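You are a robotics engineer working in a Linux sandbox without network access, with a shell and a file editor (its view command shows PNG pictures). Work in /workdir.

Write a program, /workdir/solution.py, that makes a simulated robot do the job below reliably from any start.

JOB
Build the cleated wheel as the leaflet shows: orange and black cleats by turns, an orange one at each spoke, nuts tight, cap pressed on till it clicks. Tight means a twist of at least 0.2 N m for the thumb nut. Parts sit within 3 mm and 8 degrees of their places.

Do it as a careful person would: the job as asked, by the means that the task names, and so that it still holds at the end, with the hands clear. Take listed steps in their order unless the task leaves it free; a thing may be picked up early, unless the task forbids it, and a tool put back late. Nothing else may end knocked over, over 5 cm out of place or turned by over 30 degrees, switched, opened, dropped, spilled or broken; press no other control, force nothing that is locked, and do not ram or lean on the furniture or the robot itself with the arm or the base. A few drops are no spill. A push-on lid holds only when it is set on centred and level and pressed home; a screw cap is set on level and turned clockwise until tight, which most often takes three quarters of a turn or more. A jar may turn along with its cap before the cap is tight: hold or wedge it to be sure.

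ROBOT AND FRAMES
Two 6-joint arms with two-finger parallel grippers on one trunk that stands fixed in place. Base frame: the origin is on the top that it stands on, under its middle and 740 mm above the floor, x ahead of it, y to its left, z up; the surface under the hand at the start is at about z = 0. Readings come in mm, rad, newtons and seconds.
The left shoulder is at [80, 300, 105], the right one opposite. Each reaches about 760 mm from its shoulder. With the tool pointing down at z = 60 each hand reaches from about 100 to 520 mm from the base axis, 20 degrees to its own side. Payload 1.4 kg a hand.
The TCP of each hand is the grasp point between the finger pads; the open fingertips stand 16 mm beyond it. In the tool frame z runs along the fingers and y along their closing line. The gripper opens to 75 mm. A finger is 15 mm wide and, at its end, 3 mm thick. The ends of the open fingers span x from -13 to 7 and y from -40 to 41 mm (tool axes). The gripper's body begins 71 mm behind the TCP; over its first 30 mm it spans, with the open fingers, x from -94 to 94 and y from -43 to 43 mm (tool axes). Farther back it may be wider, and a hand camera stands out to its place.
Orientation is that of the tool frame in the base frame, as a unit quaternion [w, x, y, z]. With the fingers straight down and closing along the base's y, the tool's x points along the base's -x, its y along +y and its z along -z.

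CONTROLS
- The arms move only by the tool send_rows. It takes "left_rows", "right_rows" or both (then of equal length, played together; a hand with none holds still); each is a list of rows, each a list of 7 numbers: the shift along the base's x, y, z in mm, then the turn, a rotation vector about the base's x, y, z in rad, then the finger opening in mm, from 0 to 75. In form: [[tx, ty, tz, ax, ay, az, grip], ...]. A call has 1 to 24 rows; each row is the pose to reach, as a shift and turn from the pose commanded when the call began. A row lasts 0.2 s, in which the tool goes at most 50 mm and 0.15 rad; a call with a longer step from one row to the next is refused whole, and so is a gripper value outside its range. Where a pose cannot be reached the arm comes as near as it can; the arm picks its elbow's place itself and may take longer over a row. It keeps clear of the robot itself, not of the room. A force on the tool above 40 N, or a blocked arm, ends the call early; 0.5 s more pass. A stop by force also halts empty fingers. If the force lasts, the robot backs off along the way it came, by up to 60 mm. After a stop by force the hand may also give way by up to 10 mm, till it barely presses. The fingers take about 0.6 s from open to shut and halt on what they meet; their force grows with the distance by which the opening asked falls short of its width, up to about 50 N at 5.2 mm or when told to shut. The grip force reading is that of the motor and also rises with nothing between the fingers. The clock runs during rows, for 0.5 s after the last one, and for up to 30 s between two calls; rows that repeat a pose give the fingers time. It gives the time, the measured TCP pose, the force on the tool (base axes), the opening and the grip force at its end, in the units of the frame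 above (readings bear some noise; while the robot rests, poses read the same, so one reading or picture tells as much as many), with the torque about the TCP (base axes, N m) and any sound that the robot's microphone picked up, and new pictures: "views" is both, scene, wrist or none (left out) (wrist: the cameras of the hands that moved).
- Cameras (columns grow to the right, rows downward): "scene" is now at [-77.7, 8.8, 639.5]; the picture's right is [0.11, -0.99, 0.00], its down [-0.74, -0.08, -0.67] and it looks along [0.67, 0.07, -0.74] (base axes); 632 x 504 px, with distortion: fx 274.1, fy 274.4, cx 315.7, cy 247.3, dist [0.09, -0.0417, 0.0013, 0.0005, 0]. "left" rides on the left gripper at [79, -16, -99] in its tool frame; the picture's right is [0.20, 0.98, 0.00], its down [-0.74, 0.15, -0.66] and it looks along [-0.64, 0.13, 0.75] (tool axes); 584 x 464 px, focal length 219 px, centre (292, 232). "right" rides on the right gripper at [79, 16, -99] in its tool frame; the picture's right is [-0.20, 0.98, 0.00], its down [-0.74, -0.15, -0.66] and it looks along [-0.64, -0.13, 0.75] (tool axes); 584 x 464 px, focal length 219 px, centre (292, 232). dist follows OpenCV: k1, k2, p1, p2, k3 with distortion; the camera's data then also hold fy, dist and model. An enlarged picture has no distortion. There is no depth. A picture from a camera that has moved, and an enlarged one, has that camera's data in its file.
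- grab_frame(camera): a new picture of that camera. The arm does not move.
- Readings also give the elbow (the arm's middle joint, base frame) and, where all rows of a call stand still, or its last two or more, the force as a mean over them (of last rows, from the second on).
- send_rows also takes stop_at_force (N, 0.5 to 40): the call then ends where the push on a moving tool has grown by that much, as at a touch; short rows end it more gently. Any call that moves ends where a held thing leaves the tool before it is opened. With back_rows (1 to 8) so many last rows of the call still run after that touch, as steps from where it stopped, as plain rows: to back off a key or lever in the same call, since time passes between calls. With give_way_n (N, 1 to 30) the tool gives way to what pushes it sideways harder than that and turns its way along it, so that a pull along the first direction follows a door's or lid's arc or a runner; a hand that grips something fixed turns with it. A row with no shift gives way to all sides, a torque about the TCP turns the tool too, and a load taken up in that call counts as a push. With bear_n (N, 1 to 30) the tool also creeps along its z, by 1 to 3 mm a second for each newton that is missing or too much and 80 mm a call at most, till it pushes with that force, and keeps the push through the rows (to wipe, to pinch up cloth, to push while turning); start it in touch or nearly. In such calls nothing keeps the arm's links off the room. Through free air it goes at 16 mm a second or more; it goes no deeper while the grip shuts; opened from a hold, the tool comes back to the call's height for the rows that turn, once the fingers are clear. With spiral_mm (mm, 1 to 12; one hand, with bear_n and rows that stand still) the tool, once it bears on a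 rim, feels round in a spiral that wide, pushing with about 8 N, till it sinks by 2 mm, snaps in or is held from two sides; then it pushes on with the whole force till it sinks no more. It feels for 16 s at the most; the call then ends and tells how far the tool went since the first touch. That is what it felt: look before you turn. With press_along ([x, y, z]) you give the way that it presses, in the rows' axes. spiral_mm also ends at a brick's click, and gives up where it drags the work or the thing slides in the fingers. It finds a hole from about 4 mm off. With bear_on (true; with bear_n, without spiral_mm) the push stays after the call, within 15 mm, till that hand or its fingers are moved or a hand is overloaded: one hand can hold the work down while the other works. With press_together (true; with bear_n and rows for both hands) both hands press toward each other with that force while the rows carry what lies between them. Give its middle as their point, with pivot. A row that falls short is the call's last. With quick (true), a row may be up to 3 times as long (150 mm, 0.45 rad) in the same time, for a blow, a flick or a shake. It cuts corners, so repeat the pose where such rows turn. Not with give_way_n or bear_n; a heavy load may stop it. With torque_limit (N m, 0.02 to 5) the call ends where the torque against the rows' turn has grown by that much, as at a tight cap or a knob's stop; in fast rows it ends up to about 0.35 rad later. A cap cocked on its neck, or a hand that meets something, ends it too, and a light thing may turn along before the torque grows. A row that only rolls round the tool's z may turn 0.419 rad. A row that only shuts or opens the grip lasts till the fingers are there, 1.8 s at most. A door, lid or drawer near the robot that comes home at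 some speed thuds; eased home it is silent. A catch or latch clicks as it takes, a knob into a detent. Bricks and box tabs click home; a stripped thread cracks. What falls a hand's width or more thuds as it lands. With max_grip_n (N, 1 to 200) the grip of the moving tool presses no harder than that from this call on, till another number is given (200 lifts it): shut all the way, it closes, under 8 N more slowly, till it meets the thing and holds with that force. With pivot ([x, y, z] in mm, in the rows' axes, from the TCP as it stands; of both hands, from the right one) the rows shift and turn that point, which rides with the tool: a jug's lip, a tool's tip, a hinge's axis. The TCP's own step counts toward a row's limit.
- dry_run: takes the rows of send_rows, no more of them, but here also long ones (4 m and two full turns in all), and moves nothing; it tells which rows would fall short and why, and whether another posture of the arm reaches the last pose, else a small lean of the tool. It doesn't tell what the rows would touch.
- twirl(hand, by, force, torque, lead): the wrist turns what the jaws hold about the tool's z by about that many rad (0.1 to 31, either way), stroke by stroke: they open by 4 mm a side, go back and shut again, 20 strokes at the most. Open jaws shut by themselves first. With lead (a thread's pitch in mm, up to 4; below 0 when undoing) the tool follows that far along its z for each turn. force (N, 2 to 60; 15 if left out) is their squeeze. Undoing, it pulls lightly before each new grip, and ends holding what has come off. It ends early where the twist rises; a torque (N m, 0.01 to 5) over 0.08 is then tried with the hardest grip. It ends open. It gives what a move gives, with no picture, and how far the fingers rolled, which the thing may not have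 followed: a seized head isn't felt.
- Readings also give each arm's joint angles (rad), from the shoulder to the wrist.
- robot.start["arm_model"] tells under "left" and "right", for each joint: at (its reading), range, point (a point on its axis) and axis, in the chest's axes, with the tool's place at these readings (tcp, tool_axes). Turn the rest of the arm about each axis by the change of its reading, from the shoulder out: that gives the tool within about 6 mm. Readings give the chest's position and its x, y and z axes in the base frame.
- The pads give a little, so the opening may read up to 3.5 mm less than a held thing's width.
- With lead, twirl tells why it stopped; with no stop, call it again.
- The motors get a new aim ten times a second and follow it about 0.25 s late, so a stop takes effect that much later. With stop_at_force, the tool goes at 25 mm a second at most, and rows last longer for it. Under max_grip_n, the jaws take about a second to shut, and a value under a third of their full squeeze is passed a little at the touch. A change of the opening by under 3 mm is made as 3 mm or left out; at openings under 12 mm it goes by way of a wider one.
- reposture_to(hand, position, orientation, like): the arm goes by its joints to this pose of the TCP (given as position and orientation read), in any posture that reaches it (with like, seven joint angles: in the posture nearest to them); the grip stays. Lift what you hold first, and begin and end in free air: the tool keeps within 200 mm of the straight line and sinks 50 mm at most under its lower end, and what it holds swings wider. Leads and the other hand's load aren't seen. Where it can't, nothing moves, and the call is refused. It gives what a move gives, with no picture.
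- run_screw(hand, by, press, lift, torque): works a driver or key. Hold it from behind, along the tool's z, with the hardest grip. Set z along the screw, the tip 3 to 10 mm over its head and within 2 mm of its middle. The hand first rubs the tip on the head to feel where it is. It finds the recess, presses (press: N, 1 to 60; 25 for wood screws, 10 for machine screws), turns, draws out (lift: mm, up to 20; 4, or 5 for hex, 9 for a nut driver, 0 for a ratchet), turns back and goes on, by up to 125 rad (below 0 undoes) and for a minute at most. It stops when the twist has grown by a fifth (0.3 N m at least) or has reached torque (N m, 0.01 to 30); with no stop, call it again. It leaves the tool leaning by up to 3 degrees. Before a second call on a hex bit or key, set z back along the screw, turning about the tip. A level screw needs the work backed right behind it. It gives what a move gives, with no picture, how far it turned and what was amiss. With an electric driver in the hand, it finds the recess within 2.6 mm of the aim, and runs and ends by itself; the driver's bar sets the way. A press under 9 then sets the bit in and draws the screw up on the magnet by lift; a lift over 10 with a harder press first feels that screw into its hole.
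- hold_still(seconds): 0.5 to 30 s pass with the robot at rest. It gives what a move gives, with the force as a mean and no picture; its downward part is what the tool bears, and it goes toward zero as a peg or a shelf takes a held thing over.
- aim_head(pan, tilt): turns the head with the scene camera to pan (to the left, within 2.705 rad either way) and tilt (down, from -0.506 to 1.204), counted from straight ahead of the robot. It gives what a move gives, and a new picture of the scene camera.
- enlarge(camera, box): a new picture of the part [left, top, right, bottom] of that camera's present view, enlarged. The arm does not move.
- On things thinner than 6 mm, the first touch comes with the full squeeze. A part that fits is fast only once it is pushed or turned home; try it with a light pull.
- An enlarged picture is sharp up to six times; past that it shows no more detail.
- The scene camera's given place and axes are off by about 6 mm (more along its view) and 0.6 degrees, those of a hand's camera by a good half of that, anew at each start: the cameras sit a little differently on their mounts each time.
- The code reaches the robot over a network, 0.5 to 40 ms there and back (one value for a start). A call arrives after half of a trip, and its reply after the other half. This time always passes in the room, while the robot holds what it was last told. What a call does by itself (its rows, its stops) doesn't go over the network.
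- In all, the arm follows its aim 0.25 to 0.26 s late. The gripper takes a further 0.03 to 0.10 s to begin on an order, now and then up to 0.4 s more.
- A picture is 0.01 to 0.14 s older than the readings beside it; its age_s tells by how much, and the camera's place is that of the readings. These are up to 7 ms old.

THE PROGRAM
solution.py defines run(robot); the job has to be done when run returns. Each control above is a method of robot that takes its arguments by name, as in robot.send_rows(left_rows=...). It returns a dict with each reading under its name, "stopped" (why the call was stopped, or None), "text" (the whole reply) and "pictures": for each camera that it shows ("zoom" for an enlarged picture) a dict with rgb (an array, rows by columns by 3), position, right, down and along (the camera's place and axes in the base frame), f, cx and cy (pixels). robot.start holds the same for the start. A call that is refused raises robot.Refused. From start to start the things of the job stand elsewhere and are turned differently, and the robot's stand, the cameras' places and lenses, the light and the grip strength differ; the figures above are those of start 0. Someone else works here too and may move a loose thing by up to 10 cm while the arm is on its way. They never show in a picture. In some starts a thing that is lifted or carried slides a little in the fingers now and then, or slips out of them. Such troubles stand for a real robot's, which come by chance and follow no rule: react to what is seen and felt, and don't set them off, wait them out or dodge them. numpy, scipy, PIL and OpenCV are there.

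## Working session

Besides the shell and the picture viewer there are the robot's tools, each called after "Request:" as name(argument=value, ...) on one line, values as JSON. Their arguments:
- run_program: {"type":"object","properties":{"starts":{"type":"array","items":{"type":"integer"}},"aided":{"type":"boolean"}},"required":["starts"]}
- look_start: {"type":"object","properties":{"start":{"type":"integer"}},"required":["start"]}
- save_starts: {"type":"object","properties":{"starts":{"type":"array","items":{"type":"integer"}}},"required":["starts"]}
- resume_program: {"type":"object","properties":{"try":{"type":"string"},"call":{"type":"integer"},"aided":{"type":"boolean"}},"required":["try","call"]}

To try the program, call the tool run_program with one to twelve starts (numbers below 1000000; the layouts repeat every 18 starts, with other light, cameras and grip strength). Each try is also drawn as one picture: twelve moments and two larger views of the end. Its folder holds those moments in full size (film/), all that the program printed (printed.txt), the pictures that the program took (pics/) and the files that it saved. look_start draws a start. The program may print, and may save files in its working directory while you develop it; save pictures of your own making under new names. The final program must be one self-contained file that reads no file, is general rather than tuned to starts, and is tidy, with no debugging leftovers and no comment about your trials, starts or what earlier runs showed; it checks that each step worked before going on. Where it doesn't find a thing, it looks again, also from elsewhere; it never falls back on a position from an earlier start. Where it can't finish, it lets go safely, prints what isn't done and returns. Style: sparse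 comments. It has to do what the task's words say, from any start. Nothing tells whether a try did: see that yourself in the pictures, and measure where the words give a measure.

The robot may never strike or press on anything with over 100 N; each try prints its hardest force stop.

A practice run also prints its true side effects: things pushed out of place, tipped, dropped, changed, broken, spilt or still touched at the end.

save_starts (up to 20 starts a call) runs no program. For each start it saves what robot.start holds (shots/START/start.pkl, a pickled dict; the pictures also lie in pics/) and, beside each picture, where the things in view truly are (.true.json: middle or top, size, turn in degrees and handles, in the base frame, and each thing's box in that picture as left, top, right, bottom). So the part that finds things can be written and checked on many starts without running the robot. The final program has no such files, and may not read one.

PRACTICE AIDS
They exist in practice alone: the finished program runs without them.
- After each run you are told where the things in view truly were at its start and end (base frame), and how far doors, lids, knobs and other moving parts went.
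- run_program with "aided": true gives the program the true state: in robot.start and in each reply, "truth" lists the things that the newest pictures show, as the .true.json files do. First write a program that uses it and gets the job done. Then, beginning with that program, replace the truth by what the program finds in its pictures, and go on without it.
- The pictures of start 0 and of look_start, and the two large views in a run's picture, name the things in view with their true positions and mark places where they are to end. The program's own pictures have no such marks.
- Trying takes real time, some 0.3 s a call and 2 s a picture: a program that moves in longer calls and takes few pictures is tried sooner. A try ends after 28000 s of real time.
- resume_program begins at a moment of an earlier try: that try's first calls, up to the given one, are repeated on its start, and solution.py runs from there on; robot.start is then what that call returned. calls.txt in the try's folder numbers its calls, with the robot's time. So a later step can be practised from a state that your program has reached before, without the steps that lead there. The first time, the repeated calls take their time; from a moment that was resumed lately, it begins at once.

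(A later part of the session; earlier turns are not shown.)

```bash
cd /workdir && cat p/5_arm.py p/6_scene.py
```

```text
# ---------------------------------------------------------------- the arms

LOW = np.array([-2.583, -1.536, 0.035, -1.536, 0.035, -2.059])
HIGH = np.array([3.019, 2.059, 3.054, 1.536, 3.107, 2.059])
STIFFNESS = np.array([80, 80, 80, 10, 10, 10]) * 1000.0
FRICTION = np.array([6.5, 9, 8.5, 6, 7, 6]) / 1000
BACKLASH = 0.0025
SLACK = [0.6] * 3 + [0.0025] * 3
TCP_FROM_WRIST = np.array([44, 0, 166.3])
FINGER_BALLS = np.array([(3.5, 1.5, 13.5, 2.5), (-3.5, 1.5, 13.5, 2.5), (3, 2.5, 2, 3), (-6, 2.5, 2, 3), (-15, 2.5, 2, 3),
                         (1, 4, -14, 4.5), (-13, 4, -14, 4.5), (-27, 4, -14, 4.5), (-2, 8, -33, 8), (-22, 8, -33, 8),
                         (-41, 8, -33, 8), (-6, 12, -55, 13), (-28, 12, -55, 13), (-50, 12, -55, 13)])
HAND_BALLS = np.vstack([lattice((-78, -45, -12), (-27, 0, 27), [-87], [17]),
                        [(-44, 0, -125, 38), (-44, 0, -170, 38), (20, 0, -125, 14), (45, 0, -118, 14), (84, 0, -106, 30)]])


class Arm:
    """An arm with soft joints. Its angles and poses are the true ones, as far as the belief knows them."""

    def __init__(self, robot, belief, name):
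        self.robot, self.belief, self.name = robot, belief, name
        self.sign = 1 if name == 'right' else -1
        self.base = np.array([60, -300 * self.sign, 105])
        self.offsets, self.slack = belief.add([0.02] * 6 + [0.0015]), belief.add(SLACK)
        self.reply, self.q, self.play = {}, None, 0.0
        self.read(robot.start)
        self.aim = self.chain(self.q)[-1]
        self.sag, self.opening, self.held = np.zeros(6), 75.0, None
        self.eye = Eye(robot, belief, name, [3.5] * 3 + [0.005] * 3, self)

    def chain(self, q):
        """The frames of the six joints, each turning about its own axis in axes(), and of the tool."""
        steps = [self.base, (20, 0, 0), (0, 0, 264), (245, 0, 60), (74, 0, 0), (0, 0, 0)]
        turns = np.moveaxis(q - np.array([0, 0, 1, 0, 1, 0]) * np.pi / 2, -1, 0)
        links = [shift(step) @ turn(axis, angle) for step, axis, angle in zip(steps, self.axes(), turns)]
        return list(itertools.accumulate(links + [turn(Y, np.pi / 2) @ shift(TCP_FROM_WRIST)], np.matmul))

    def axes(self):
        return [Z * self.sign, Y, Y, Y, -Z * self.sign, X * self.sign]

    def solve(self, T):
        """The joint angles for tool poses and the room left to the joints' ends, below zero where out of reach."""
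        R = T[..., :3, :3]
        x, y, z = np.moveaxis(T[..., :3, 3] - R @ TCP_FROM_WRIST - self.base, -1, 0)
        azimuth = np.arctan2(y, x)
        M = turn(Z, -azimuth) @ T @ turn(Y, -np.pi / 2)
        pitch = np.arctan2(-M[..., 2, 0], M[..., 0, 0])
        yaw, roll = np.arcsin(np.clip(M[..., 1, 0], -1, 1)), np.arctan2(-M[..., 1, 2], M[..., 1, 1])
        r, h = np.hypot(x, y) - 20 - 74 * np.cos(pitch), z + 74 * np.sin(pitch)
        upper, fore, span = 264, np.hypot(245, 60), np.clip(np.hypot(r, h), 20, 516)
        shoulder = np.arctan2(r, h) - np.arccos((upper ** 2 + span ** 2 - fore ** 2) / (2 * upper * span))
        bend = np.arccos((span ** 2 - upper ** 2 - fore ** 2) / (2 * upper * fore))
        elbow = bend + np.arctan2(60, 245)
        q = np.stack([azimuth * self.sign, shoulder, elbow, pitch - shoulder - elbow + np.pi / 2,
                      np.pi / 2 - yaw * self.sign, roll * self.sign], -1)
        as_read = q - self.belief.x[self.offsets][:6]
        return q, np.minimum(np.minimum(as_read - LOW, HIGH - as_read).min(-1), bend - 0.3)

    def leans(self, T, point=None):
        """A tool pose leaned outward about a point by more and more, which lets the arm reach higher and farther."""
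        point = T[:3, 3] if point is None else point
        return shift(point) @ turn(unit(np.cross(point - self.base, Z)), np.arange(0, 1.2, 0.03)) @ shift(-point) @ T

    def reach(self, T):
        q, room = self.solve(self.leans(T))
        if room.max() <= 0.012:
            raise Trouble(f'the {self.name} arm cannot reach')
        return q[np.argmax(room > 0.012)]

    def joints(self, x=None):
        offsets = (self.belief.x if x is None else x)[..., self.offsets]
        return self.q + offsets[..., :6] - np.eye(6)[0] * self.play * (BACKLASH + offsets[..., 6:])

    def at(self, x=None):
        x = self.belief.x if x is None else x
        return self.chain(self.joints(x))[-1] @ twist(x[..., self.slack])

    def balls(self, q, opening):
        """Centres and radii of balls that cover the fingers, the hand, the forearm and, last, the upper arm."""
        frames = self.chain(q)
        finger = FINGER_BALLS[:, :3] + np.multiply.outer(opening, Y / 2)[..., None, :]
        shoulder, elbow, wrist = (frames[k][..., None, :3, 3] for k in (1, 2, 3))
        share = np.linspace(0, 0.8, 5)[:, None]
        centres = [apply(frames[-1], P) for P in (finger, finger * (1, -1, 1), HAND_BALLS[:, :3])]
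        centres += [wrist + share * (elbow - wrist), elbow + share * (shoulder - elbow)]
        return np.concatenate(centres, -2), np.r_[FINGER_BALLS[:, 3], FINGER_BALLS[:, 3], HAND_BALLS[:, 3], [42] * 10]

    def fingers(self):
        gap = self.reading('opening') / 2
        return [pose(np.array([X, Z, side * Y]).T, side * gap * Y) for side in (1, -1)]

    def reading(self, name):
        return np.array(self.reply[f'{self.name}_{name}'], float)

    def read(self, reply):
        self.reply.update({key: value for key, value in reply.items() if key != 'pictures'})
        rounded = self.chain(np.delete(self.reading('joint angles'), 2))[-1]
        q = self.solve(pose(rounded[:3, :3], self.reading('position')))[0]
        if self.q is not None:
            self.play = np.clip(self.play + (q - self.q)[0] / BACKLASH, -1, 1)
            self.belief.fade(self.slack, 0.985 * np.exp(-norm(q - self.q)), SLACK)
        self.q = q

    def send(self, poses, **options):
        poses = list(poses)
        while poses:
            rows, last = [], self.aim
            while poses and len(rows) < 20:
                step = np.r_[(poses[0] - last)[:3, 3], rotvec(poses[0][:3, :3] @ last[:3, :3].T)]
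                pieces = max(1, np.ceil(max(norm(step[:3]) / 48, norm(step[3:]) / 0.125)))
                last = pose(rot(step[3:] / pieces) @ last[:3, :3], last[:3, 3] + step[:3] / pieces)
                poses = poses[1:] if pieces == 1 else poses
                rows.append([*(last - self.aim)[:3, 3], *rotvec(last[:3, :3] @ self.aim[:3, :3].T), self.opening])
            reply = self.robot.send_rows(**{f'{self.name}_rows': np.array(rows).tolist()}, **options)
            self.read(reply)
            self.aim = last
            if reply['stopped'] or 'out of reach' in reply['text']:
                self.resume()
                raise Trouble(f"the {self.name} arm stopped: {reply['stopped'] or 'out of reach'}")

    def yielding(self, q, force, moment=(0, 0, 0)):
        """How far the joints give under a force and moment on the TCP."""
        frames = self.chain(q)
        return np.array([(F[:3, :3] @ axis) @ (np.cross((frames[-1] - F)[:3, 3], force) + 1000 * np.array(moment))
                         for F, axis in zip(frames, self.axes())]) / STIFFNESS

    def resume(self):
        """Works out the commanded pose from the motors' torque after the robot has changed it."""
        self.aim = self.chain(self.q - self.yielding(self.q, self.reading('contact_force'), self.reading('moment')))[-1]

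    def follow(self, waypoints, speed=200, free=True):
        """Moves through joint waypoints, leading each joint by its friction. In free air it learns its sag."""
        start = self.joints()
        q = dense([start, *waypoints], 12)
        T = self.chain(q)[-1]
        steps = untwist(inv(T[:-1]) @ T[1:])
        rows = np.r_[0, np.cumsum(np.maximum(norm(steps[:, :3], axis=1) * 5 / speed, norm(steps[:, 3:], axis=1) * 9) + 1e-9)]
        n = np.arange(int(rows[-1]) + 3)
        pace = np.cumsum(np.minimum(np.minimum(n, n[::-1]) + 1, 3))
        q = np.array([np.interp(pace / pace[-1] * rows[-1], rows, joint) for joint in q.T]).T
        way = np.clip(np.diff(q, axis=0, prepend=[start]) / 1e-4, -1, 1)
        self.send(self.chain(q - self.belief.x[self.offsets][:6] + self.sag + FRICTION * way)[-1])
        if free:
            self.sag = np.clip(self.sag + 0.5 * np.clip(q[-1] - self.joints(), -0.02, 0.02), -0.06, 0.06)

    def glide(self, T, speed=80, free=True):
        """Moves the tool to a pose in a straight line."""
        here = self.at()
        way = untwist(inv(here) @ T)
        shares = np.linspace(0, 1, int(norm(way[:3]) / 10) + 2)[1:]
        unslack = inv(twist(self.belief.x[self.slack]))
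        self.follow([self.reach(here @ twist(share * way) @ unslack) for share in shares], speed, free)

    def creep(self, T, point, tolerance):
        """Edges the tool toward a pose till a point of it is within the tolerance sideways.

        Every command lands a little off, so each joint is led up to its breakaway in small steps.
        """
        unslack = inv(twist(self.belief.x[self.slack]))
        lead = np.zeros(6)
        for _ in range(14):
            here = self.at()
            gap = (apply(T, point) - apply(here, point))[0]
            if norm(gap[:2]) < tolerance and abs(gap[2]) < 1:
                break
            step = self.solve(shift(gap * (1, 1, abs(gap[2]) > 0.5)) @ here @ unslack)[0] - self.joints()
            way = np.sign(step) * (abs(step) > tolerance / 600)
            lead = np.where(lead * way > 0, lead + 0.15 * way, 0.45 * way)
            before = self.q
            self.send([self.chain(self.q + self.sag + 0.6 * step + lead * FRICTION)[-1]])
            self.note('creep', gap.round(2), lead, ((self.q - before) * 1000).round(1))

    def grip(self, opening, force=200):
        self.opening = float(np.clip(opening, 0, 75))
        self.send([self.aim] * 3, max_grip_n=force)


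def dense(waypoints, n):
    legs = [np.linspace(a, b, n, endpoint=False) for a, b in zip(waypoints, waypoints[1:])]
    return np.vstack([*legs, waypoints[-1]])
# ---------------------------------------------------------------- finding and measuring

SPOTTED = [5, 5, 0.4, 0.002, 0.002, 0.08]
AT_REST = [0, 0, 0.4, 0.002, 0.002, 0]
PICTURE_NOISE = np.diag(np.square([0.1] * 3 + [0.001] * 3))


class Scene:
    """The arms, the cameras and everything on the table."""

    def __init__(self, robot):
        self.robot, self.belief = robot, Belief()
        self.arms = [Arm(robot, self.belief, name) for name in ('left', 'right')]
        self.head = Eye(robot, self.belief, 'scene', [5, 5, 10] + [0.01] * 3)
        shapes = [LEAFLET, STAND, DRUM, RACK, PLATE, BEARING, CAP] + [NUT] * 3 + [ORANGE] * 6 + [BLACK] * 6
        self.parts = [Part(self.belief, shape) for shape in shapes]
        self.leaflet, self.stand, self.drum, self.rack, self.plate, self.bearing, self.cap = self.parts[:7]
        self.nuts, self.cleats = self.parts[7:10], self.parts[10:]
        for cleat, (x, y) in zip(self.cleats, POCKETS):
            cleat.put(shift((x - cleat.shape.middle[0], y, 4)), [1.5, 0.7, 0.3, 0.003, 0.003, 0.02], self.rack)
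        for arm in self.arms:
            self.measure_fingers(arm, arm.eye.first)
        self.table, self.table_half = self.find_table(self.head.first)

    def find_table(self, view):
        seen = overhead(view, self.head.at(), view.mask('table'), 0) > 0.5
        seen = cv2.morphologyEx(seen.astype('u1'), cv2.MORPH_OPEN, np.ones((5, 5), 'u1')) > 0
        centre, size, angle = cv2.minAreaRect(GRID[seen][:, :2].astype('f4'))
        return shift((*centre, 0)) @ turn(Z, np.radians(angle)), np.array(size) / 2

    def measure_fingers(self, arm, view):
        edges = np.vstack([np.c_[apply(T, FINGER.edges[:, :3]), FINGER.edges[:, 3:6] @ T[:3, :3].T, FINGER.edges[:, 6]]
                           for T in arm.fingers()])
        tool = lambda x: inv(arm.eye.at(x)) @ arm.at(x)
        T, S = self.belief.spread(tool)
        fits = [view.fit(edges, T, x, inv(S), (5, 4, 3, 2, 1, 0.5)) for x in [np.zeros(6), *self.guesses(view, edges, T, S)]]
        x, info, _ = max(fits, key=lambda fit: fit[2].mean())
        self.absorb(tool, T, x, info, inv(S))

    def absorb(self, function, T, x, info, prior, scale_error=0.0):
        noise = inv(info + 1e-3 * prior)
        depth = np.r_[inv(T)[:3, 3] * scale_error, 0, 0, 0]
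        self.belief.update(function, T @ twist(x), noise + PICTURE_NOISE + np.outer(depth, depth), noise @ prior @ x)

    def in_sight(self, view, eye, P, skip=None):
        """Which of the points are in the picture with nothing in front of them."""
        camera = eye.at()
        seen = view.shows(apply(inv(camera), P))
        blockers = [(part.shape, part.at()) for part in self.parts if part.found and part is not skip]
        for arm in self.arms:
            blockers += [(FINGER, arm.at() @ T) for T in arm.fingers()]
            centres, radii = arm.balls(arm.joints(), arm.reading('opening'))
            big = (radii > 13) & (norm(centres - camera[:3, 3], axis=1) > 80)
            ray, centres = P - camera[:3, 3], centres[big] - camera[:3, 3]
            share = np.clip(ray @ centres.T / (ray * ray).sum(1)[:, None], 0, 1)
            seen &= (norm(share[..., None] * ray[:, None] - centres, axis=2) > radii[big]).all(1)
        for shape, T in blockers:
            seen[seen] = ~shape.hides(apply(inv(T), P[seen]), (inv(T) @ camera)[:3, 3])
        return seen

    @staticmethod
    def guesses(view, edges, T, S, count=3):
        """Searches the poses T @ twist(x) that the covariance S allows, from coarse to fine."""
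        P = apply(T @ twist(1e-5 * np.eye(7, 6, -1)), edges[:, :3])
        uv = view.pixel(P)
        J = ((uv[1:] - uv[0]) * normals(P[0], edges[:, 3:6] @ T[:3, :3].T)).sum(2) / 1e-5
        M = J @ J.T / len(edges)
        sway = np.sqrt(abs(np.linalg.eigvals(M @ S)))
        blur = next((b for b in (2, 4, 8) if np.prod(np.maximum(1, 2.5 * sway / b)) < 800), 16)
        n = int(np.clip(3 * np.prod(np.maximum(1, 2.5 * sway / blur)), 200, 5000))
        x = RANDOM.multivariate_normal(np.zeros(6), S, n) * RANDOM.uniform(0.3, 1.1, (n, 1))
        while True:
            score = view.rate(edges, T @ twist(x), blur) - 0.004 * (x @ inv(S) * x).sum(1)
            best = []
            for _ in range(count):
                best.append(x[score.argmax()])
                score[((x - best[-1]) @ M * (x - best[-1])).sum(1) < 2 * blur ** 2] = -np.inf
            if blur <= 4:
                return best
            x = np.repeat(best, 150, 0) + RANDOM.multivariate_normal(np.zeros(6), inv(inv(S) + 3 * M / blur ** 2), 150 * count)
            blur //= 2

    def match(self, view, eye, part, loose=np.zeros(6)):
        """Fits a part near its believed pose. Gives the share of its edges that are seen, and the fit."""
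        shape = part.shape
        T, S = self.belief.spread(part.seen_from(eye))
        S = 3 * S + np.diag(np.square(loose)) + 4 * PICTURE_NOISE
        edges = shape.samples(inv(T)[:3, 3])
        edges = edges[~shape.hides(edges[:, :3], inv(T)[:3, 3])]
        shown = self.in_sight(view, eye, apply(part.at(), edges[:, :3]), part)
        if shown.sum() < max(20, 0.12 * len(edges)):
            return 0.0, None
        edges, prior = edges[shown], inv(S)
        pixel = T[2, 3] / view.f
        fits = [view.fit(edges, T, x, prior, (4 * pixel, 2.5 * pixel)) for x in self.guesses(view, edges, T, S)]
        x = max(fits, key=lambda fit: fit[2].mean() - 0.004 * fit[0] @ prior @ fit[0])[0]
        x, info, support = view.fit(edges, T, x, prior, (max(1.5 * pixel, 0.4), max(pixel, 0.3), max(pixel, 0.25)))
        colour, z, points = shape.colours[0]
        P = apply(part.at() @ twist(x), np.c_[points, np.full(len(points), z)])
        P = P[self.in_sight(view, eye, P, part)]
        u, v = np.round(view.pixel(apply(inv(eye.at()), P))).astype(int).T
        wrong = shape is not RACK and len(P) > 2 and view.mask(colour)[v, u].mean() < 0.3
        return support.mean() * (0.3 if wrong else 1), (T, x, info, prior)

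    def measure(self, view, eye, part, loose=None, enough=0.36):
        """Updates the belief from a part in a picture. loose is how far it may have been moved unnoticed."""
        support, fit = self.match(view, eye, part)
        if loose is not None:
            moved_support, moved_fit = self.match(view, eye, part, loose)
            if moved_support > max(support + 0.06, enough):
                part.blur(loose)
                support, fit = moved_support, moved_fit
        if support > enough:
            self.absorb(part.seen_from(eye), *fit, 0.002 if part.shape.reach > 50 else 0.03)
        return support > enough

    def frame(self, eye, part, margin=8):
        T, S = self.belief.spread(part.seen_from(eye))
        radius = norm(part.shape.corners() - part.shape.middle, axis=1).max()
        return eye.zoom(part.middle(), 0.9 * radius + margin + 2 * np.sqrt(S.diagonal()[:3].max()))

    def look(self, eye, part, loose=None):
        return self.measure(self.frame(eye, part, 8 if loose is None else 8 + 2 * loose[0]), eye, part, loose)

    def open_view(self, view, eye, wanted):
        """The pixels that show the table or what is sought, not the robot or the other things."""
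        to_camera = inv(eye.at())
        pixels = np.stack(np.meshgrid(*map(np.arange, view.size)), -1)
        camera = inv(self.table) @ eye.at()
        rays = np.dstack([(pixels - view.centre) / view.f, np.ones(pixels.shape[:2])]) @ camera[:3, :3].T
        hits = camera[:2, 3] + rays[..., :2] * (camera[2, 3] - 20) / np.maximum(-rays[..., 2:], 1e-3)
        mask = ((abs(hits) < self.table_half).all(2) | (wanted is self.leaflet)).astype('u1')
        for part in self.parts:
            P = apply(to_camera @ part.at(), part.shape.corners())
            if part.found and wanted not in (part, part.parent) and P[:, 2].min() > 10:
                cv2.fillConvexPoly(mask, cv2.convexHull(np.round(view.pixel(P)).astype('i4')), 0)
        for arm in self.arms:
            centres, radii = arm.balls(arm.joints(), arm.reading('opening'))
            for P, r in zip(apply(to_camera, centres), radii):
                if P[2] > r + 20:
                    cv2.circle(mask, view.pixel(P).astype(int).tolist(), int(view.f * r / P[2]), 0, -1)
        return mask > 0

    def find(self, part, eye, view):
        """Looks for a part anywhere in a picture by its colours and confirms it by its edges."""
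        shape = part.shape
        for score, T in spots(view, eye.at(), shape, self.open_view(view, eye, part), 2):
            if score < 0.2:
                break
            if shape is LEAFLET:
                part.put(T, SPOTTED)
                part.found = True
                return True
            sigma = np.multiply(SPOTTED, [2, 2, 1, 1, 1, shape.period > 0])
            part.put(T, sigma)
            close = self.frame(eye, part, 15)
            supports = []
            yaws = {STAND: angles(4), DRUM: angles(24)[:8]}.get(shape, [0])
            for yaw in yaws:
                part.put(T @ turn(Z, yaw), sigma)
                supports.append(self.match(close, eye, part)[0])
            part.put(T @ turn(Z, yaws[np.argmax(supports)]), sigma)
            if self.measure(close, eye, part):
                for found in [part] + [cleat for cleat in self.cleats if cleat.parent is part]:
                    found.found = True
                return True
        return False
```

```bash
cd /workdir && cat p/7_paths.py p/8_job.py; cat tools/dbg.py tools/load.py tools/sub.py tools/ov.py; cat solution.py
```

```text
# ---------------------------------------------------------------- getting about

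MARGIN = 25.0


class Workspace(Scene):
    """Moves the arms without touching anything."""

    def solids(self, arm, skip=None):
        placed = [(MOUNT, np.eye(4))] + [(part.shape, part.at()) for part in self.parts
                                        if part.found and part not in (skip, arm.held)]
        solids = [(at @ T, size) for shape, at in placed for T, size in shape.solids]
        solids.append((up(-1000 if self.stand.found else SPINDLE_TOP - 1000), (9000, 9000, 1000, 0)))
        robot = inv(self.table)[:3, 3]
        for way in (X, -X, Y, -Y):
            edge = abs(way[:2]) @ self.table_half
            if edge - robot @ way > 300:
                solids.append((self.table @ shift(way * (edge + 2000)), (2000, 2000, 2000, 0)))
        if skip is None:
            other = self.arms[arm is self.arms[0]]
            centres, radii = other.balls(other.joints(), other.opening)
            solids += [(shift(centre), (0, 0, r, r)) for centre, r in zip(centres, radii) if r > 20]
            solids.append((other.at() @ shift((-44, 0, -45)), (50, 50, 61, 0)))
        return inv(np.array([T for T, _ in solids])), np.array([size for _, size in solids])

    def clearance(self, arm, q, opening, solids, load=np.zeros((0, 3))):
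        """How far the fingers with their load, and the rest of the arm, are from the nearest solid, per posture."""
        centres, radii = arm.balls(q, opening)
        upper_arm, fingers = centres[:, -4:], len(load) + 2 * len(FINGER_BALLS)
        centres = np.concatenate([apply(arm.chain(q)[-1], load), centres[:, :-4]], 1).astype('f4')
        radii = np.r_[np.zeros(len(load)), radii[:-4]]
        gaps = norm(centres[:, :, None] - upper_arm[:, None], axis=3).min(2) - 38
        gaps[:, -4:] = 1000
        points, gaps = centres.reshape(-1, 3), gaps.ravel()
        for back, (x, y, z, r) in zip(*solids):
            P = abs(points @ back[:3, :3].T.astype('f4') + back[:3, 3].astype('f4')).T
            a, b, c = P[0] - x, P[1] - y, P[2] - z
            near = np.flatnonzero((c < 70) & (a < r + 70) & (b < r + 70))
            gaps[near] = np.minimum(gaps[near], outside(outside(a[near], b[near]) - r, c[near]))
        gaps = gaps.reshape(len(q), -1) - radii
        return gaps[:, :fingers].min(1), gaps[:, fingers:].min(1)

    def travel(self, arm, goal):
        start, solids = arm.joints(), self.solids(arm)
        load = apply(arm.held.seen_from(arm)(), arm.held.shape.corners()) if arm.held else np.zeros((0, 3))
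        opening = max(arm.opening, arm.reading('opening'))

        def drawn_back(q, rise, pull):
            T = arm.chain(q)[-1]
            return arm.reach(shift(rise * Z + pull * unit((arm.base - T[:3, 3]) * (1, 1, 0))) @ T)

        def judge(vias):
            q = dense([start, *vias, goal], 24)
            gap = np.minimum(*self.clearance(arm, q, opening, solids, load))
            steps = norm(np.diff(q, axis=0) * (300, 300, 300, 150, 150, 80), axis=1)
            far = np.r_[0, np.cumsum(steps)]
            need = np.minimum(MARGIN, np.minimum(gap[0] + 0.2 * far, gap[-1] + 0.2 * (far[-1] - far)) - 3)
            lack = np.maximum(need - gap, 0).max()
            return far[-1] + 100 * lack, lack, gap.min() > min(gap[0], gap[-1], 8) - 4, vias

        best = judge([])
        tries = [(rise, pull, rise, pull) for rise, pull in lattice((0, 30, 70, 120), (0, 70, 150))]
        for n, (a, b, c, d) in enumerate([*tries, *RANDOM.uniform(-20, 250, (150, 4))]):
            if best[1] < 1 and (n == 0 or n >= len(tries)) or best[1] < 10 and best[2] and n > 50:
                break
            try:
                first, last = drawn_back(start, a, b), drawn_back(goal, c, d)
            except Trouble:
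                continue
            choices = ([first], [last], [first, last]) if n < len(tries) else ([first, last],)
            best = min(best, *map(judge, choices), key=lambda route: route[0])
        if not best[2]:
            raise Trouble(f'no clear way for the {arm.name} arm')
        arm.follow([*best[3], goal])

    def park(self, arm, azimuth=0.0):
        """Folds the arm up over its base, facing as near to the azimuth (outward is positive) as there is room."""
        q = np.array([(-azimuth - a, -0.35, 1.45, 1.45, np.pi / 2, 0) for a in np.arange(-1.2, 1.21, 0.1)])
        gap = np.minimum(*self.clearance(arm, q, 75, self.solids(arm)))
        goal = q[np.argmax(np.minimum(gap, MARGIN + 3) - abs(q[:, 0] + azimuth))]
        if norm(goal - arm.joints()) > 0.15:
            self.travel(arm, goal)

    def vantage(self, arm, point, distance=130, roll=None):
        """A posture from which the hand's camera sees the point beyond the fingertips, or None."""
        poses = shift(point) @ turn(Z, angles(24)) @ turn(Y, np.pi) @ shift((-20, 0, -distance))
        q, room = arm.solve(np.array([arm.leans(T, point)[:30:3] for T in poses]))
        cost = abs(q[..., 5] - (arm.q[5] if roll is None else roll)) + 0.2 * np.arange(10)
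        q, cost = q[room > 0.05], cost[room > 0.05]
        if len(q):
            cost[np.minimum(*self.clearance(arm, q, 75, self.solids(arm))) < MARGIN] = np.inf
        return q[cost.argmin()] if np.isfinite(cost).any() else None

    def search(self, parts):
        """Looks for parts with the head, then with the arms swung aside, then with the hands' cameras."""
        def sweep(eye):
            view = eye.whole()
            for part in parts:
                if not part.found:
                    self.find(part, eye, view)
            return all(part.found for part in parts)

        for hands in (False, True):
            for azimuth in (0, 1.0, -0.6):
                for arm in self.arms:
                    self.park(arm, azimuth)
                if any(sweep(eye) for eye in ([arm.eye for arm in self.arms] if hands else [self.head])):
                    return
        raise Trouble('cannot find the ' + ', '.join(part.shape.name for part in parts if not part.found))

    def calibrate(self, arm):
        """Learns the arm's errors from views of the big things."""
        marks = [part for part in (self.stand, self.drum, self.plate, self.rack) if part.found]
        nearest = min(marks[:2], key=lambda part: norm(part.middle() - arm.base))
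        seen = 0
        for part, roll in [(nearest, 0), (nearest, 1.3), (self.stand, -1.3)]:
            q = self.vantage(arm, part.middle(), 150, roll)
            if q is not None:
                self.travel(arm, q)
                seen += self.look(arm.eye, part) and self.look(arm.eye, part)
        self.park(arm)
        return seen

    def survey(self):
        self.find(self.leaflet, self.head, self.head.first)
        for arm in self.arms:
            self.park(arm)
        self.find(self.leaflet, self.head, self.head.whole())
        self.search(self.parts[:3])
        for arm in self.arms:
            self.calibrate(arm)
        self.search(self.parts[3:10])


def outside(a, b):
    """The signed distance from a corner, given the distances beyond its two faces."""
    return np.hypot(np.maximum(a, 0), np.maximum(b, 0)) + np.minimum(np.maximum(a, b), 0)
# ---------------------------------------------------------------- the job

NUDGED = np.array([8, 8, 0, 0, 0, 0.1])
SLIPPED = np.array([2.5, 2.5, 2.5, 0.06, 0.06, 0.06])
GRIPPED = [0.7, 0.7, 0.4, 0.012, 0.012, 0.03]
SEATED = [0.4, 0.4, 0.3, 0.003, 0.003, 0.01]
FINGER_ROOM = 14


class Seat:
    """Where a part belongs on its holder, in all its equivalent turns.

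    over, entry and release are heights above that place: to come in at, to first meet the holder at, to let go at.
    """

    def __init__(self, holder, T, turns, over, entry, release=0.0):
        self.holder, self.poses = holder, T @ turn(Z, angles(turns))
        self.over, self.entry, self.release = over, entry, release
        self.local = self.poses[0]

    def at(self, x=None):
        return self.holder.at(x) @ self.local


class Job(Workspace):
    def grip_costs(self, arm, part, poses, heights, allowed=True):
        """The cost of each grip on the part at each pose, raised by each of the heights; infinite where it won't do."""
        shape = part.shape
        q, room = arm.solve(up(heights)[:, None, None] @ poses[:, None] @ shape.grips)
        room = room.min(0)
        cost = np.full(room.shape, np.inf)
        i, k = np.nonzero((room > 0.03) & allowed)
        solids = self.solids(arm, part)
        for i, k in zip(*(np.array_split(index, len(index) // 500 + 1) for index in (i, k) if len(index))):
            fingers, hand = self.clearance(arm, q[0, i, k], shape.widths[k] + FINGER_ROOM, solids)
            strain = 0.04 / room[i, k] + 1 / np.maximum(fingers, 1) + 5 / np.maximum(hand, 5)
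            cost[i, k] = np.where((fingers > 1) & (hand > 10), strain, np.inf)
        return cost

    def plan(self, part, seat):
        """The cheapest way to take the part straight to its seat: cost, arm, grip and turn."""
        plans = []
        for arm in self.arms:
            cost = self.grip_costs(arm, part, part.at()[None], [0, 15]) + part.shape.costs
            cost = cost + self.grip_costs(arm, part, seat.holder.at() @ seat.poses, [seat.release, seat.over], np.isfinite(cost))
            i, k = np.unravel_index(cost.argmin(), cost.shape)
            plans.append((cost[i, k], arm, k, seat.poses[i]))
        return min(plans, key=lambda plan: plan[0])

    def pick(self, arm, part, k):
        grip, width = part.shape.grips[k], part.shape.widths[k]
        self.park(self.arms[arm is self.arms[0]], 0.3)
        arm.opening = width + FINGER_ROOM
        self.travel(arm, arm.reach(up(50) @ part.at() @ grip))
        if part.parent is self.rack:
            self.look(arm.eye, self.rack, NUDGED)
        for height in (22, 0):
            if not self.look(arm.eye, part, NUDGED):
                raise Trouble(f'the {part.shape.name} is not where it was')
            arm.glide(up(height) @ part.at() @ grip)
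        self.look(arm.eye, part)
        arm.grip(0)
        if abs(arm.reading('opening') - width + 1.2) > 3.5:
            raise Trouble(f'missed the {part.shape.name}')
        part.attach(arm, GRIPPED)
        part.local = shift(-Y * (part.local @ grip)[1, 3]) @ part.local
        arm.held = part
        arm.glide(up(60) @ arm.at())
        self.look(arm.eye, part, SLIPPED)

    def carry(self, arm, T, speed=80, free=True):
        arm.glide(T @ inv(arm.held.seen_from(arm)()), speed, free)

    def align(self, arm, part, seat, height, tolerance):
        for n in range(4):
            part.blur([0.2, 0.2, 0, 0.003, 0.003, 0.005])
            for eye in [arm.eye] + [self.head] * (part.shape.reach > 50):
                self.look(eye, seat.holder)
                self.look(eye, part)
            miss = untwist(part.seen_from(seat)())
            self.note('miss', miss * (1, 1, 1, 1000, 1000, 1000))
            if abs(miss[2] - height) < max(tolerance, 1.2) and norm(miss[:2]) < 1.4 * tolerance:
                return
            held = part.seen_from(arm)()
            if norm(miss[:3] - height * Z) > 3 or norm(miss[3:]) > 0.02:
                self.carry(arm, seat.at() @ up(height), 40)
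            arm.creep(seat.at() @ up(height) @ inv(held), held[:3, 3], tolerance)

    def insert(self, arm, part, seat):
        self.travel(arm, arm.reach(seat.at() @ up(seat.over + 10) @ inv(part.seen_from(arm)())))
        self.look(arm.eye, part, SLIPPED)
        self.align(arm, part, seat, seat.over, 3)
        for attempt in range(6):
            self.carry(arm, seat.at() @ up(seat.entry + 2.5), 40)
            self.align(arm, part, seat, seat.entry + 2.5, 0.3)
            self.carry(arm, seat.at() @ up(seat.entry - 10), 20, free=False)
            miss = untwist(part.seen_from(seat)())
            self.note('PECK', miss * (1, 1, 1, 1000, 1000, 1000))
            if miss[2] < seat.entry - 5:
                break
        else:
            raise Trouble(f'the {part.shape.name} does not go in')
        self.carry(arm, seat.at() @ up(seat.release or -4), 30, free=False)
        self.note('DOWN', untwist(part.seen_from(seat)()) * (1, 1, 1, 1000, 1000, 1000))
        self.look(arm.eye, part, SLIPPED)
        arm.grip(arm.reading('opening') + 10)
        arm.held = None
        part.put(seat.local, SEATED, seat.holder)
        part.seat = seat
        arm.glide(up(50) @ arm.at())
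        self.look(arm.eye, seat.holder)
        self.look(arm.eye, part, [0, 0, 10, 0, 0, 0])
        self.note('SEATED', untwist(part.seen_from(seat)()) * (1, 1, 1, 1000, 1000, 1000))

    def install(self, part, seat):
        cost, arm, k, seat.local = self.plan(part, seat)
        self.note('PLAN', part.shape.name, cost, arm.name, k, np.degrees(np.arccos(-part.shape.grips[k][2, 2])))
        if not np.isfinite(cost):
            raise Trouble(f'no grip for the {part.shape.name}')
        self.pick(arm, part, k)
        self.insert(arm, part, seat)

    def note(self, *words):
        pass
"""dev hooks: logging, overlays, checkpoints"""
import sys,time,pickle,os,traceback
sys.path.insert(0,'/workdir/tools')
from load import load
S=load()
import numpy as np,cv2
np.set_printoptions(precision=2,suppress=True,linewidth=200)
K=np.array([1,1,1,1e3,1e3,1e3])
class St: n=0; pic=0; truth=[]; t0=time.process_time(); last=None; rows=[]; m=[]
def log(*a):
    with open('log.txt','a') as f: print(f'[{St.n}]',*a,file=f)
class Rob:
    def __init__(s,r): s.r=r; s.start=r.start; s.Refused=r.Refused
    def __getattr__(s,name):
        f=getattr(s.r,name)
        def call(**k):
            St.n+=1
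            r=f(**k)
            if r.get('truth'): St.truth=r['truth']
            x=[l for l in r['text'].split('\n') if l and not l.startswith(('left_','right_','time_s','chest','head pan')) and 'joints allow' not in l and 'of its own' not in l]
            if x and name not in('enlarge','grab_frame'): log(name,x,r.get('stopped'))
            return r
        return call
def wrap(cls,name,after=None,before=None):
    f=getattr(cls,name)
    def g(s,*a,**k):
        if before: before(s,*a,**k)
        r=f(s,*a,**k)
        if after: after(s,r,*a,**k)
        return r
    setattr(cls,name,g)
def fit_after(v,r,edges,T,x,prior,w): St.last=(edges,T@S.twist(r[0]),r[2])
wrap(S.View,'fit',fit_after)
def overlay(view,tag):
    edges,T,sup=St.last
    im=view.rgb.clip(0,255).astype('u1').copy()
    for p,a in zip(view.pixel(S.apply(T,edges[:,:3])),sup):
        cv2.circle(im,tuple(int(v) for v in np.clip(np.round(p*16),-1e6,1e6)),16,(0,255,0) if a>.3 else (255,0,255),-1,cv2.LINE_AA,4)
    os.makedirs('ov',exist_ok=True); St.pic+=1
    cv2.imwrite(f'ov/{St.pic:03d}.jpg',im[...,::-1],[1,88])
def xyz(T): return np.r_[T[:3,3],np.degrees(np.arctan2(T[1,0],T[0,0])),np.degrees(np.arccos(min(1,T[2,2])))].round(1)
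def match_after(s,r,view,eye,part,loose=None):
    if r[1] is None: log('  match',eye.name,part.shape.name,'hidden'); return
    overlay(view,''); T,x,info,prior=r[1]
    St.m.append(dict(k=St.pic,n=St.n,eye=eye.name,name=part.shape.name,T=T,x=x,info=info,f=view.f,c=view.centre,given=view.given,gain=view.gain,cam=eye.at(),held=isinstance(part.parent,S.Arm),sup=r[0],q={a.name:(a.q,a.play) for a in s.arms},fingers=[a.at()@F for a in s.arms for F in a.fingers()]))
    log(f'  match#{St.pic}',eye.name,part.shape.name,'loose'*(loose is not None),f'sup {r[0]:.2f} n {len(St.last[0])} chi {x@prior@x:.1f}',(x*K).round(1))
wrap(S.Scene,'match',match_after)
def fing_after(s,r,arm,view): overlay(view,''); log(f'fingers#{St.pic}',arm.name,St.last[2].mean().round(2),s.belief.x[arm.eye.block]*K)
wrap(S.Scene,'measure_fingers',fing_after)
wrap(S.Scene,'find',lambda s,r,part,eye,view:log('find',part.shape.name,eye.name,r,xyz(part.at())))
def follow_before(s,w,*a,**k): St.q0=s.joints(); St.sag=s.sag.copy()
def follow_after(s,r,w,speed=200,free=True):
    T=s.chain(np.array(w[-1]))[-1]; A=s.chain(s.joints())[-1]
    St.rows.append((St.n,s.name,St.q0,np.array(w),s.joints(),s.solve(s.aim)[0],s.q,St.sag,free,s.reading('contact_force'),s.reading('moment')))
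    log('  move',s.name,len(w),T[:3,3].round(0),'err',(A-T)[:3,3].round(1),((s.joints()-w[-1])*1e3).round(0),'F',s.reading('contact_force'))
wrap(S.Arm,'follow',follow_after,follow_before)
SH={v.name:v for v in vars(S).values() if isinstance(v,S.Shape)}
def save(job,name):
    class P(pickle.Pickler):
        def persistent_id(s,o):
            if isinstance(o,S.Shape): return o.name
            if isinstance(o,Rob): return 'ROB'
    for e in [job.head]+[a.eye for a in job.arms]:
        v=e.first; v.rgb=v.tone=None; v.blurs={}; v.maps={}; v.masks={}
    os.makedirs('ck',exist_ok=True)
    with open(f'ck/{St.n}.pkl','wb') as f: P(f).dump((job,St.n))
    log('CHECKPOINT',name,St.n,f'cpu {time.process_time()-St.t0:.0f}')
def restore(path,rob):
    class U(pickle.Unpickler):
        def persistent_load(s,i): return rob if i=='ROB' else SH[i]
    job,St.n=U(open(path,'rb')).load(); return job
def guard(f):
    def run(robot):
        try: f(Rob(robot))
        except Exception: log(traceback.format_exc()); print(traceback.format_exc()[-900:])
        pickle.dump(St.rows,open('rows.pkl','wb')); pickle.dump(St.m,open('m.pkl','wb')); log(f'cpu {time.process_time()-St.t0:.0f}')
    return run
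S.Arm.note=S.Job.note=lambda s,*a:log(*a)
wrap(S.Arm,'grip',lambda s,r,*a,**k:log('  grip',s.name,a,s.reading('opening'),s.reading('grip_force')))
import glob,sys,types,os
def load(upto='9'):
    m=types.ModuleType('sol'); sys.modules['sol']=m
    for f in sorted(glob.glob('/workdir/p/[0-9]*.py')):
        if os.path.basename(f)[0]<=upto: exec(compile(open(f).read(),f,'exec'),m.__dict__)
    return m
import glob
def sub(f,a,b,n=1):
    p=glob.glob(f'/workdir/p/{f}*.py')[0] if not f.startswith('/') else f
    s=open(p).read(); assert s.count(a)>=1,('missing',a[:60]); assert n==0 or s.count(a)==n,('count',s.count(a),a[:60])
    open(p,'w').write(s.replace(a,b))
def between(f,a,b,new):
    p=glob.glob(f'/workdir/p/{f}*.py')[0] if not f.startswith('/') else f
    s=open(p).read(); i=s.index(a); j=s.index(b,i+1) if b else len(s)
    open(p,'w').write(s[:i]+new+s[j:])
import sys,glob; sys.path.insert(0,'/workdir/tools')
from mont import mont
d=glob.glob(f'/workdir/runs/{sys.argv[1]}*')[0]
mont([f'{d}/ov/{int(k):03d}.jpg' for k in sys.argv[4:]],'/workdir/tmp/a.png',int(sys.argv[2]),float(sys.argv[3]))
import sys; sys.path.insert(0,'/workdir/tools')
def run(robot):
    import dbg
    from dbg import S,log,np
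    @dbg.guard
    def main(r):
        job=dbg.restore('/workdir/runs/010_start0/ck/81.pkl',r)
        for c,k in zip(job.cleats,(1,3,5,7,9,11,0,2,4,6,8,10)):
            job.install(c,S.Seat(job.drum,S.turn(S.Z,k*np.pi/6)@S.shift((66.0,0,0)),1,54,46,20))
            dbg.save(job,'cleat')
    main(robot)
```

```bash
cd /workdir && ls runs runs/013_start0 runs/013_start0/ck && head -5 runs/013_start0/calls.txt | cut -c1-200 && tail -3 runs/013_start0/calls.txt | cut -c1-200 && tail -70 runs/013_start0/log.txt | cut -c1-200
```

```text
runs:
002_start0
003_start0
004_start0
005_start0
006_start0
006_start18
006_start36
007_start0
007_start3
008_start0
009_start0
010_start0
011_start0
012_start0
013_start0

runs/013_start0:
calls.txt
ck
film
film.png
log.txt
m.pkl
ov
pics
printed.txt
rows.pkl
solution.py

runs/013_start0/ck:
124.pkl
156.pkl
205.pkl
296.pkl
348.pkl
439.pkl
484.pkl
560.pkl
594.pkl
627.pkl
674.pkl
735.pkl
1 5.0 s send_rows
2 7.2 s send_rows
3 7.2 s grab_frame
4 10.0 s grab_frame
5 12.3 s enlarge
733 648.7 s send_rows
734 648.8 s enlarge
735 648.9 s enlarge
[679]   match#286 right black cleat loose sup 0.78 n 119 chi 3.0 [ 1.3 -0.  -1.7  0.  -0.8 -9.4]
[680]   move right 3 [ 477. -300.   50.] err [-0.   0.4  0.4] [-1. -0. -1.  1. -4. -1.] F [-0.7  0.6  0.4]
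[681]   match#287 right black cleat  sup 0.79 n 111 chi 2.2 [ 0.7 -0.3 -1.2  1.9  2.  -3.1]
[682]   grip right (0,) 12.5 50.4
[683]   move right 7 [ 478. -299.  110.] err [ 0.8 -0.   2.5] [  0.   3. -15.  10.   1.   1.] F [-2.  -0.4  0. ]
[684]   match#288 right black cleat  sup 0.80 n 110 chi 1.9 [ 0.9 -0.5 -1.5 -1.3  5.1  2.5]
[684]   match#289 right black cleat loose sup 0.81 n 110 chi 0.7 [ 1.2 -0.5 -1.9 -0.4  9.5  1.9]
[686]   move right 2 [274.   2. 146.] err [ 1.3 -1.1  0.6] [-5.  4. -8.  8. -1. -2.] F [ 0.2  0.3 -0.3]
[687]   match#290 right black cleat  sup 0.72 n 111 chi 2.7 [ 1.  -0.1 -1.6  1.8  8.9 -1.6]
[687]   match#291 right black cleat loose sup 0.75 n 111 chi 1.0 [ 1.4 -0.2 -2.2  4.3 16.7 -1.2]
[688]   match#292 right drum  sup 0.70 n 284 chi 2.6 [-0.9  0.6  1.  -0.8  0.8 -4. ]
[689]   match#293 right black cleat  sup 0.75 n 110 chi 2.5 [ 1.1 -0.2 -1.7  0.7  4.7 -1.3]
[689] miss [-0.41 -0.42 63.93  5.66 11.8  -2.68]
[690]   move right 1 [275.   1. 137.] err [-1.8  2.1 -1.8] [  7.  12. -10.   8.   0.   1.] F [0.4 1.4 0.7]
[691] creep [ 2.   -1.61  1.65] [-0.45  0.   -0.45  0.45 -0.   -0.45] [-5.1  2.1 -2.5  2.4 -0.  -2.1]
[692] creep [ 1.64 -1.31  1.73] [-0.6  0.  -0.6  0.6 -0.  -0.6] [-0.9 -0.6 -3.5  2.   4.1 -0.9]
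[693]   match#294 right drum  sup 0.71 n 277 chi 0.7 [ 0.4 -0.3 -0.3 -1.4  0.3  0.6]
[694]   match#295 right black cleat  sup 0.74 n 110 chi 2.2 [ 1.  -0.2 -1.6  0.9  1.8  0.2]
[694] miss [ 0.6   0.2  53.44  2.57 13.21  6.82]
[695]   move right 1 [275.   1. 131.] err [-0.  -0.1 -2.1] [ -0.  -4.  14. -12.   0.   0.] F [1.2 0.9 0.6]
[696]   match#296 right drum  sup 0.71 n 270 chi 1.5 [ 0.6 -0.4 -0.  -2.1 -0.5 -1.3]
[697]   match#297 right black cleat  sup 0.73 n 109 chi 2.1 [ 0.9 -0.2 -1.5  0.7  0.3 -0.4]
[697] miss [-0.5  -0.3  46.32 -0.6   0.    0.12]
[698] creep [-0.3   0.49  2.18] [ 0.45  0.45 -0.45  0.45  0.    0.45] [ 6.3  2.6 -2.5  4.   7.   2.3]
[699] creep [-0.44  1.3   2.33] [ 0.6  0.6 -0.6  0.6  0.   0.6] [ 1.2  0.2 -5.2  4.9 -2.   1.2]
[700] creep [0.35 0.85 1.14] [ 0.    0.75 -0.75  0.75  0.    0.75] [-0.6 -0.7  0.2  0.6 -0.1  3.4]
[701] creep [0.66 1.05 0.93] [ 0.   0.9 -0.9  0.9  0.   0. ] [-0.1 -0.1 -7.5  0.5  0.1  0.9]
[702] creep [-0.37 -0.47 -0.97] [ 0.   -0.45  0.45 -0.45  0.    0.  ] [ 1.1  1.2 -0.8 -1.4  3.   0.1]
[703] creep [-1.09 -0.71 -0.79] [ 0.45 -0.6   0.6  -0.6   0.    0.45] [ 2.3 -1.6  2.2 -2.6  0.   2.3]
[704] creep [-0.41 -1.39 -0.79] [-0.45 -0.75  0.75 -0.75 -0.   -0.45] [-3.8 -1.6  4.1 -4.5 -1.1 -2.8]
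[705] creep [-0.73 -1.57 -0.29] [-0.6 -0.9  0.9 -0.9 -0.  -0. ] [-0.5 -2.4  7.8 -5.3  0.9  2.5]
[706] creep [-0.5  -1.03  0.8 ] [-0.   -1.05  1.05  0.45  0.   -0.  ] [ 3.  -2.8  3.5 -0.7  2.  -0. ]
[707] creep [-0.31 -0.35  0.68] [ 0.   -1.2  -0.45  0.6   0.    0.45] [ 0.5 -2.  -7.5  7.5  2.1  4.5]
[708] creep [-0.3  -0.   -1.93] [ 0.45 -1.35  0.45 -0.45  0.    0.6 ] [ 3.   0.5 -2.7  1.3 -0.1  1. ]
[709] creep [ 0.28 -0.78 -2.44] [-0.45 -1.5   0.6  -0.6  -0.   -0.45] [-1.6 -0.3  0.5 -0.2  0.1 -1.6]
[710] creep [ 0.13 -0.66 -2.44] [-0.6  -1.65  0.75 -0.75 -0.   -0.6 ] [-1.9 -0.4  0.2  0.2  0.   0.1]
[711] creep [ 0.08 -0.49 -2.55] [-0.75 -1.8   0.9  -0.9  -0.   -0.  ] [ 0.8 -6.4  7.3 -8.   2.1  3.8]
[712]   match#298 right drum  sup 0.71 n 269 chi 0.4 [ 0.2  0.2  0.4 -0.8  0.4 -0.1]
[713]   match#299 right black cleat  sup 0.73 n 109 chi 2.2 [ 1.  -0.2 -1.6 -0.5 -0.9  0.5]
[713] miss [  0.77  -0.51  51.16 -18.91  -6.53 -11.75]
[714]   move right 1 [274.   2. 132.] err [-0.4  0.3  2.7] [ 1. -2. -8.  6.  1.  4.] F [-0.4 -1.7 -1.1]
[715] creep [ 0.38 -0.47 -2.74] [-0.45 -0.45  0.45 -0.45 -0.   -0.45] [ 2.1 -1.7  5.3 -8.6  5.   2.1]
[716] creep [-0.9  -0.89 -2.07] [ 0.45 -0.6   0.6  -0.6   0.    0.45] [ 3.4 -0.5  3.  -3.6 -1.9  3.4]
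[717] creep [-0.19 -1.56 -1.47] [-0.45 -0.75  0.75 -0.75 -0.   -0.45] [-0.9 -0.   0.   0.1 -0.1 -1.9]
[718] creep [-0.3  -1.51 -1.48] [-0.6 -0.9  0.9 -0.9 -0.  -0.6] [ -1.4  -0.4   9.  -11.5  -0.1  -0.4]
[719] creep [-0.94 -2.27  0.61] [-0.75 -1.05  1.05 -1.05 -0.   -0.75] [-1.3 -2.6 12.7 -6.2  0.1  0.7]
[720] creep [-0.12 -0.93  2.9 ] [-0.9  -1.2  -0.45  0.45 -0.   -0.9 ] [-0.1 -0.9  0.5  3.4  4.  -2.1]
[721] creep [-0.32  0.48  2.66] [ 0.45  0.45 -0.6   0.6   0.    0.45] [ 3.5  1.9 -4.2  4.3  0.1  3.5]
[722] creep [0.15 0.47 2.25] [ 0.    0.6  -0.75  0.75  0.    0.6 ] [ 0.8 -0.8 -0.9  0.6  1.1  0.8]
[723] creep [0.15 0.38 1.74] [ 0.    0.75 -0.9   0.9   0.    0.75] [0. 0. 0. 0. 0. 0.]
[724] creep [0.16 0.38 1.74] [ 0.    0.9  -1.05  1.05  0.    0.9 ] [ 0.4  1.4 -4.7  2.5  1.8  4.4]
[725] creep [-0.06  0.09  1.02] [ 0.    0.   -1.2   1.2   0.    1.05] [ 0.4 -0.1 -3.   3.1  0.1  5.4]
[726] creep [0.42 0.09 0.22] [-0.45  0.45 -1.35  1.35 -0.   -0.  ] [-3.5 -0.3  1.6 -3.2 -0.1 -2.5]
[727]   match#300 right drum  sup 0.73 n 268 chi 0.2 [-0.1 -0.  -0.4 -1.  -0.1  0.6]
[728]   match#301 right black cleat  sup 0.72 n 110 chi 2.2 [ 1.  -0.2 -1.6  0.5 -0.5 -0.5]
[728] miss [  0.29  -0.18  48.14  -8.93   0.38 -16.23]
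[729]   move right 2 [274.   2. 119.] err [ 0.1  0.5 -3.6] [  1.  -2.  17. -19.   2.   4.] F [ 0.  -0.4 -0.1]
[729] PECK [ 0.54 -0.24 32.42 -2.65 -2.18 -3.94]
[730]   move right 2 [274.   2. 103.] err [-0.   0.5 -1.7] [  1.  -1.   8. -10.   2.   2.] F [-0.6 -0.7  0.1]
[730] DOWN [ 0.52 -0.1  18.34 -2.5  -1.39 -1.23]
[731]   match#302 right black cleat  sup 0.65 n 62 chi 2.0 [ 0.8 -0.2 -1.4 -0.3  0.9  2.2]
[731]   match#303 right black cleat loose sup 0.66 n 62 chi 0.6 [ 1.1 -0.2 -1.8  0.8  4.8  1.4]
[732]   grip right (np.float64(22.5),) 22.6 0.1
[733]   move right 6 [274.   2. 151.] err [-0.7 -0.8 -1.4] [ 1. -3. 10. -5.  2.  0.] F [-0.5 -2.  -1.3]
[734]   match#304 right drum  sup 0.73 n 276 chi 0.4 [ 0.1  0.5  0.2 -0.4  0.4 -1.1]
[735]   match#305 right black cleat  sup 0.78 n 41 chi 0.9 [-0.   0.1 -0.7 -0.8  3.1  3.6]
[735]   match#306 right black cleat loose sup 0.78 n 41 chi 0.7 [ 0.5  0.  -1.5 -0.8  2.4  3.8]
[735] SEATED [ 0.08  0.12  0.01 -0.41  0.26  2.12]
[735] CHECKPOINT cleat 735 cpu 32
[735] cpu 32
```

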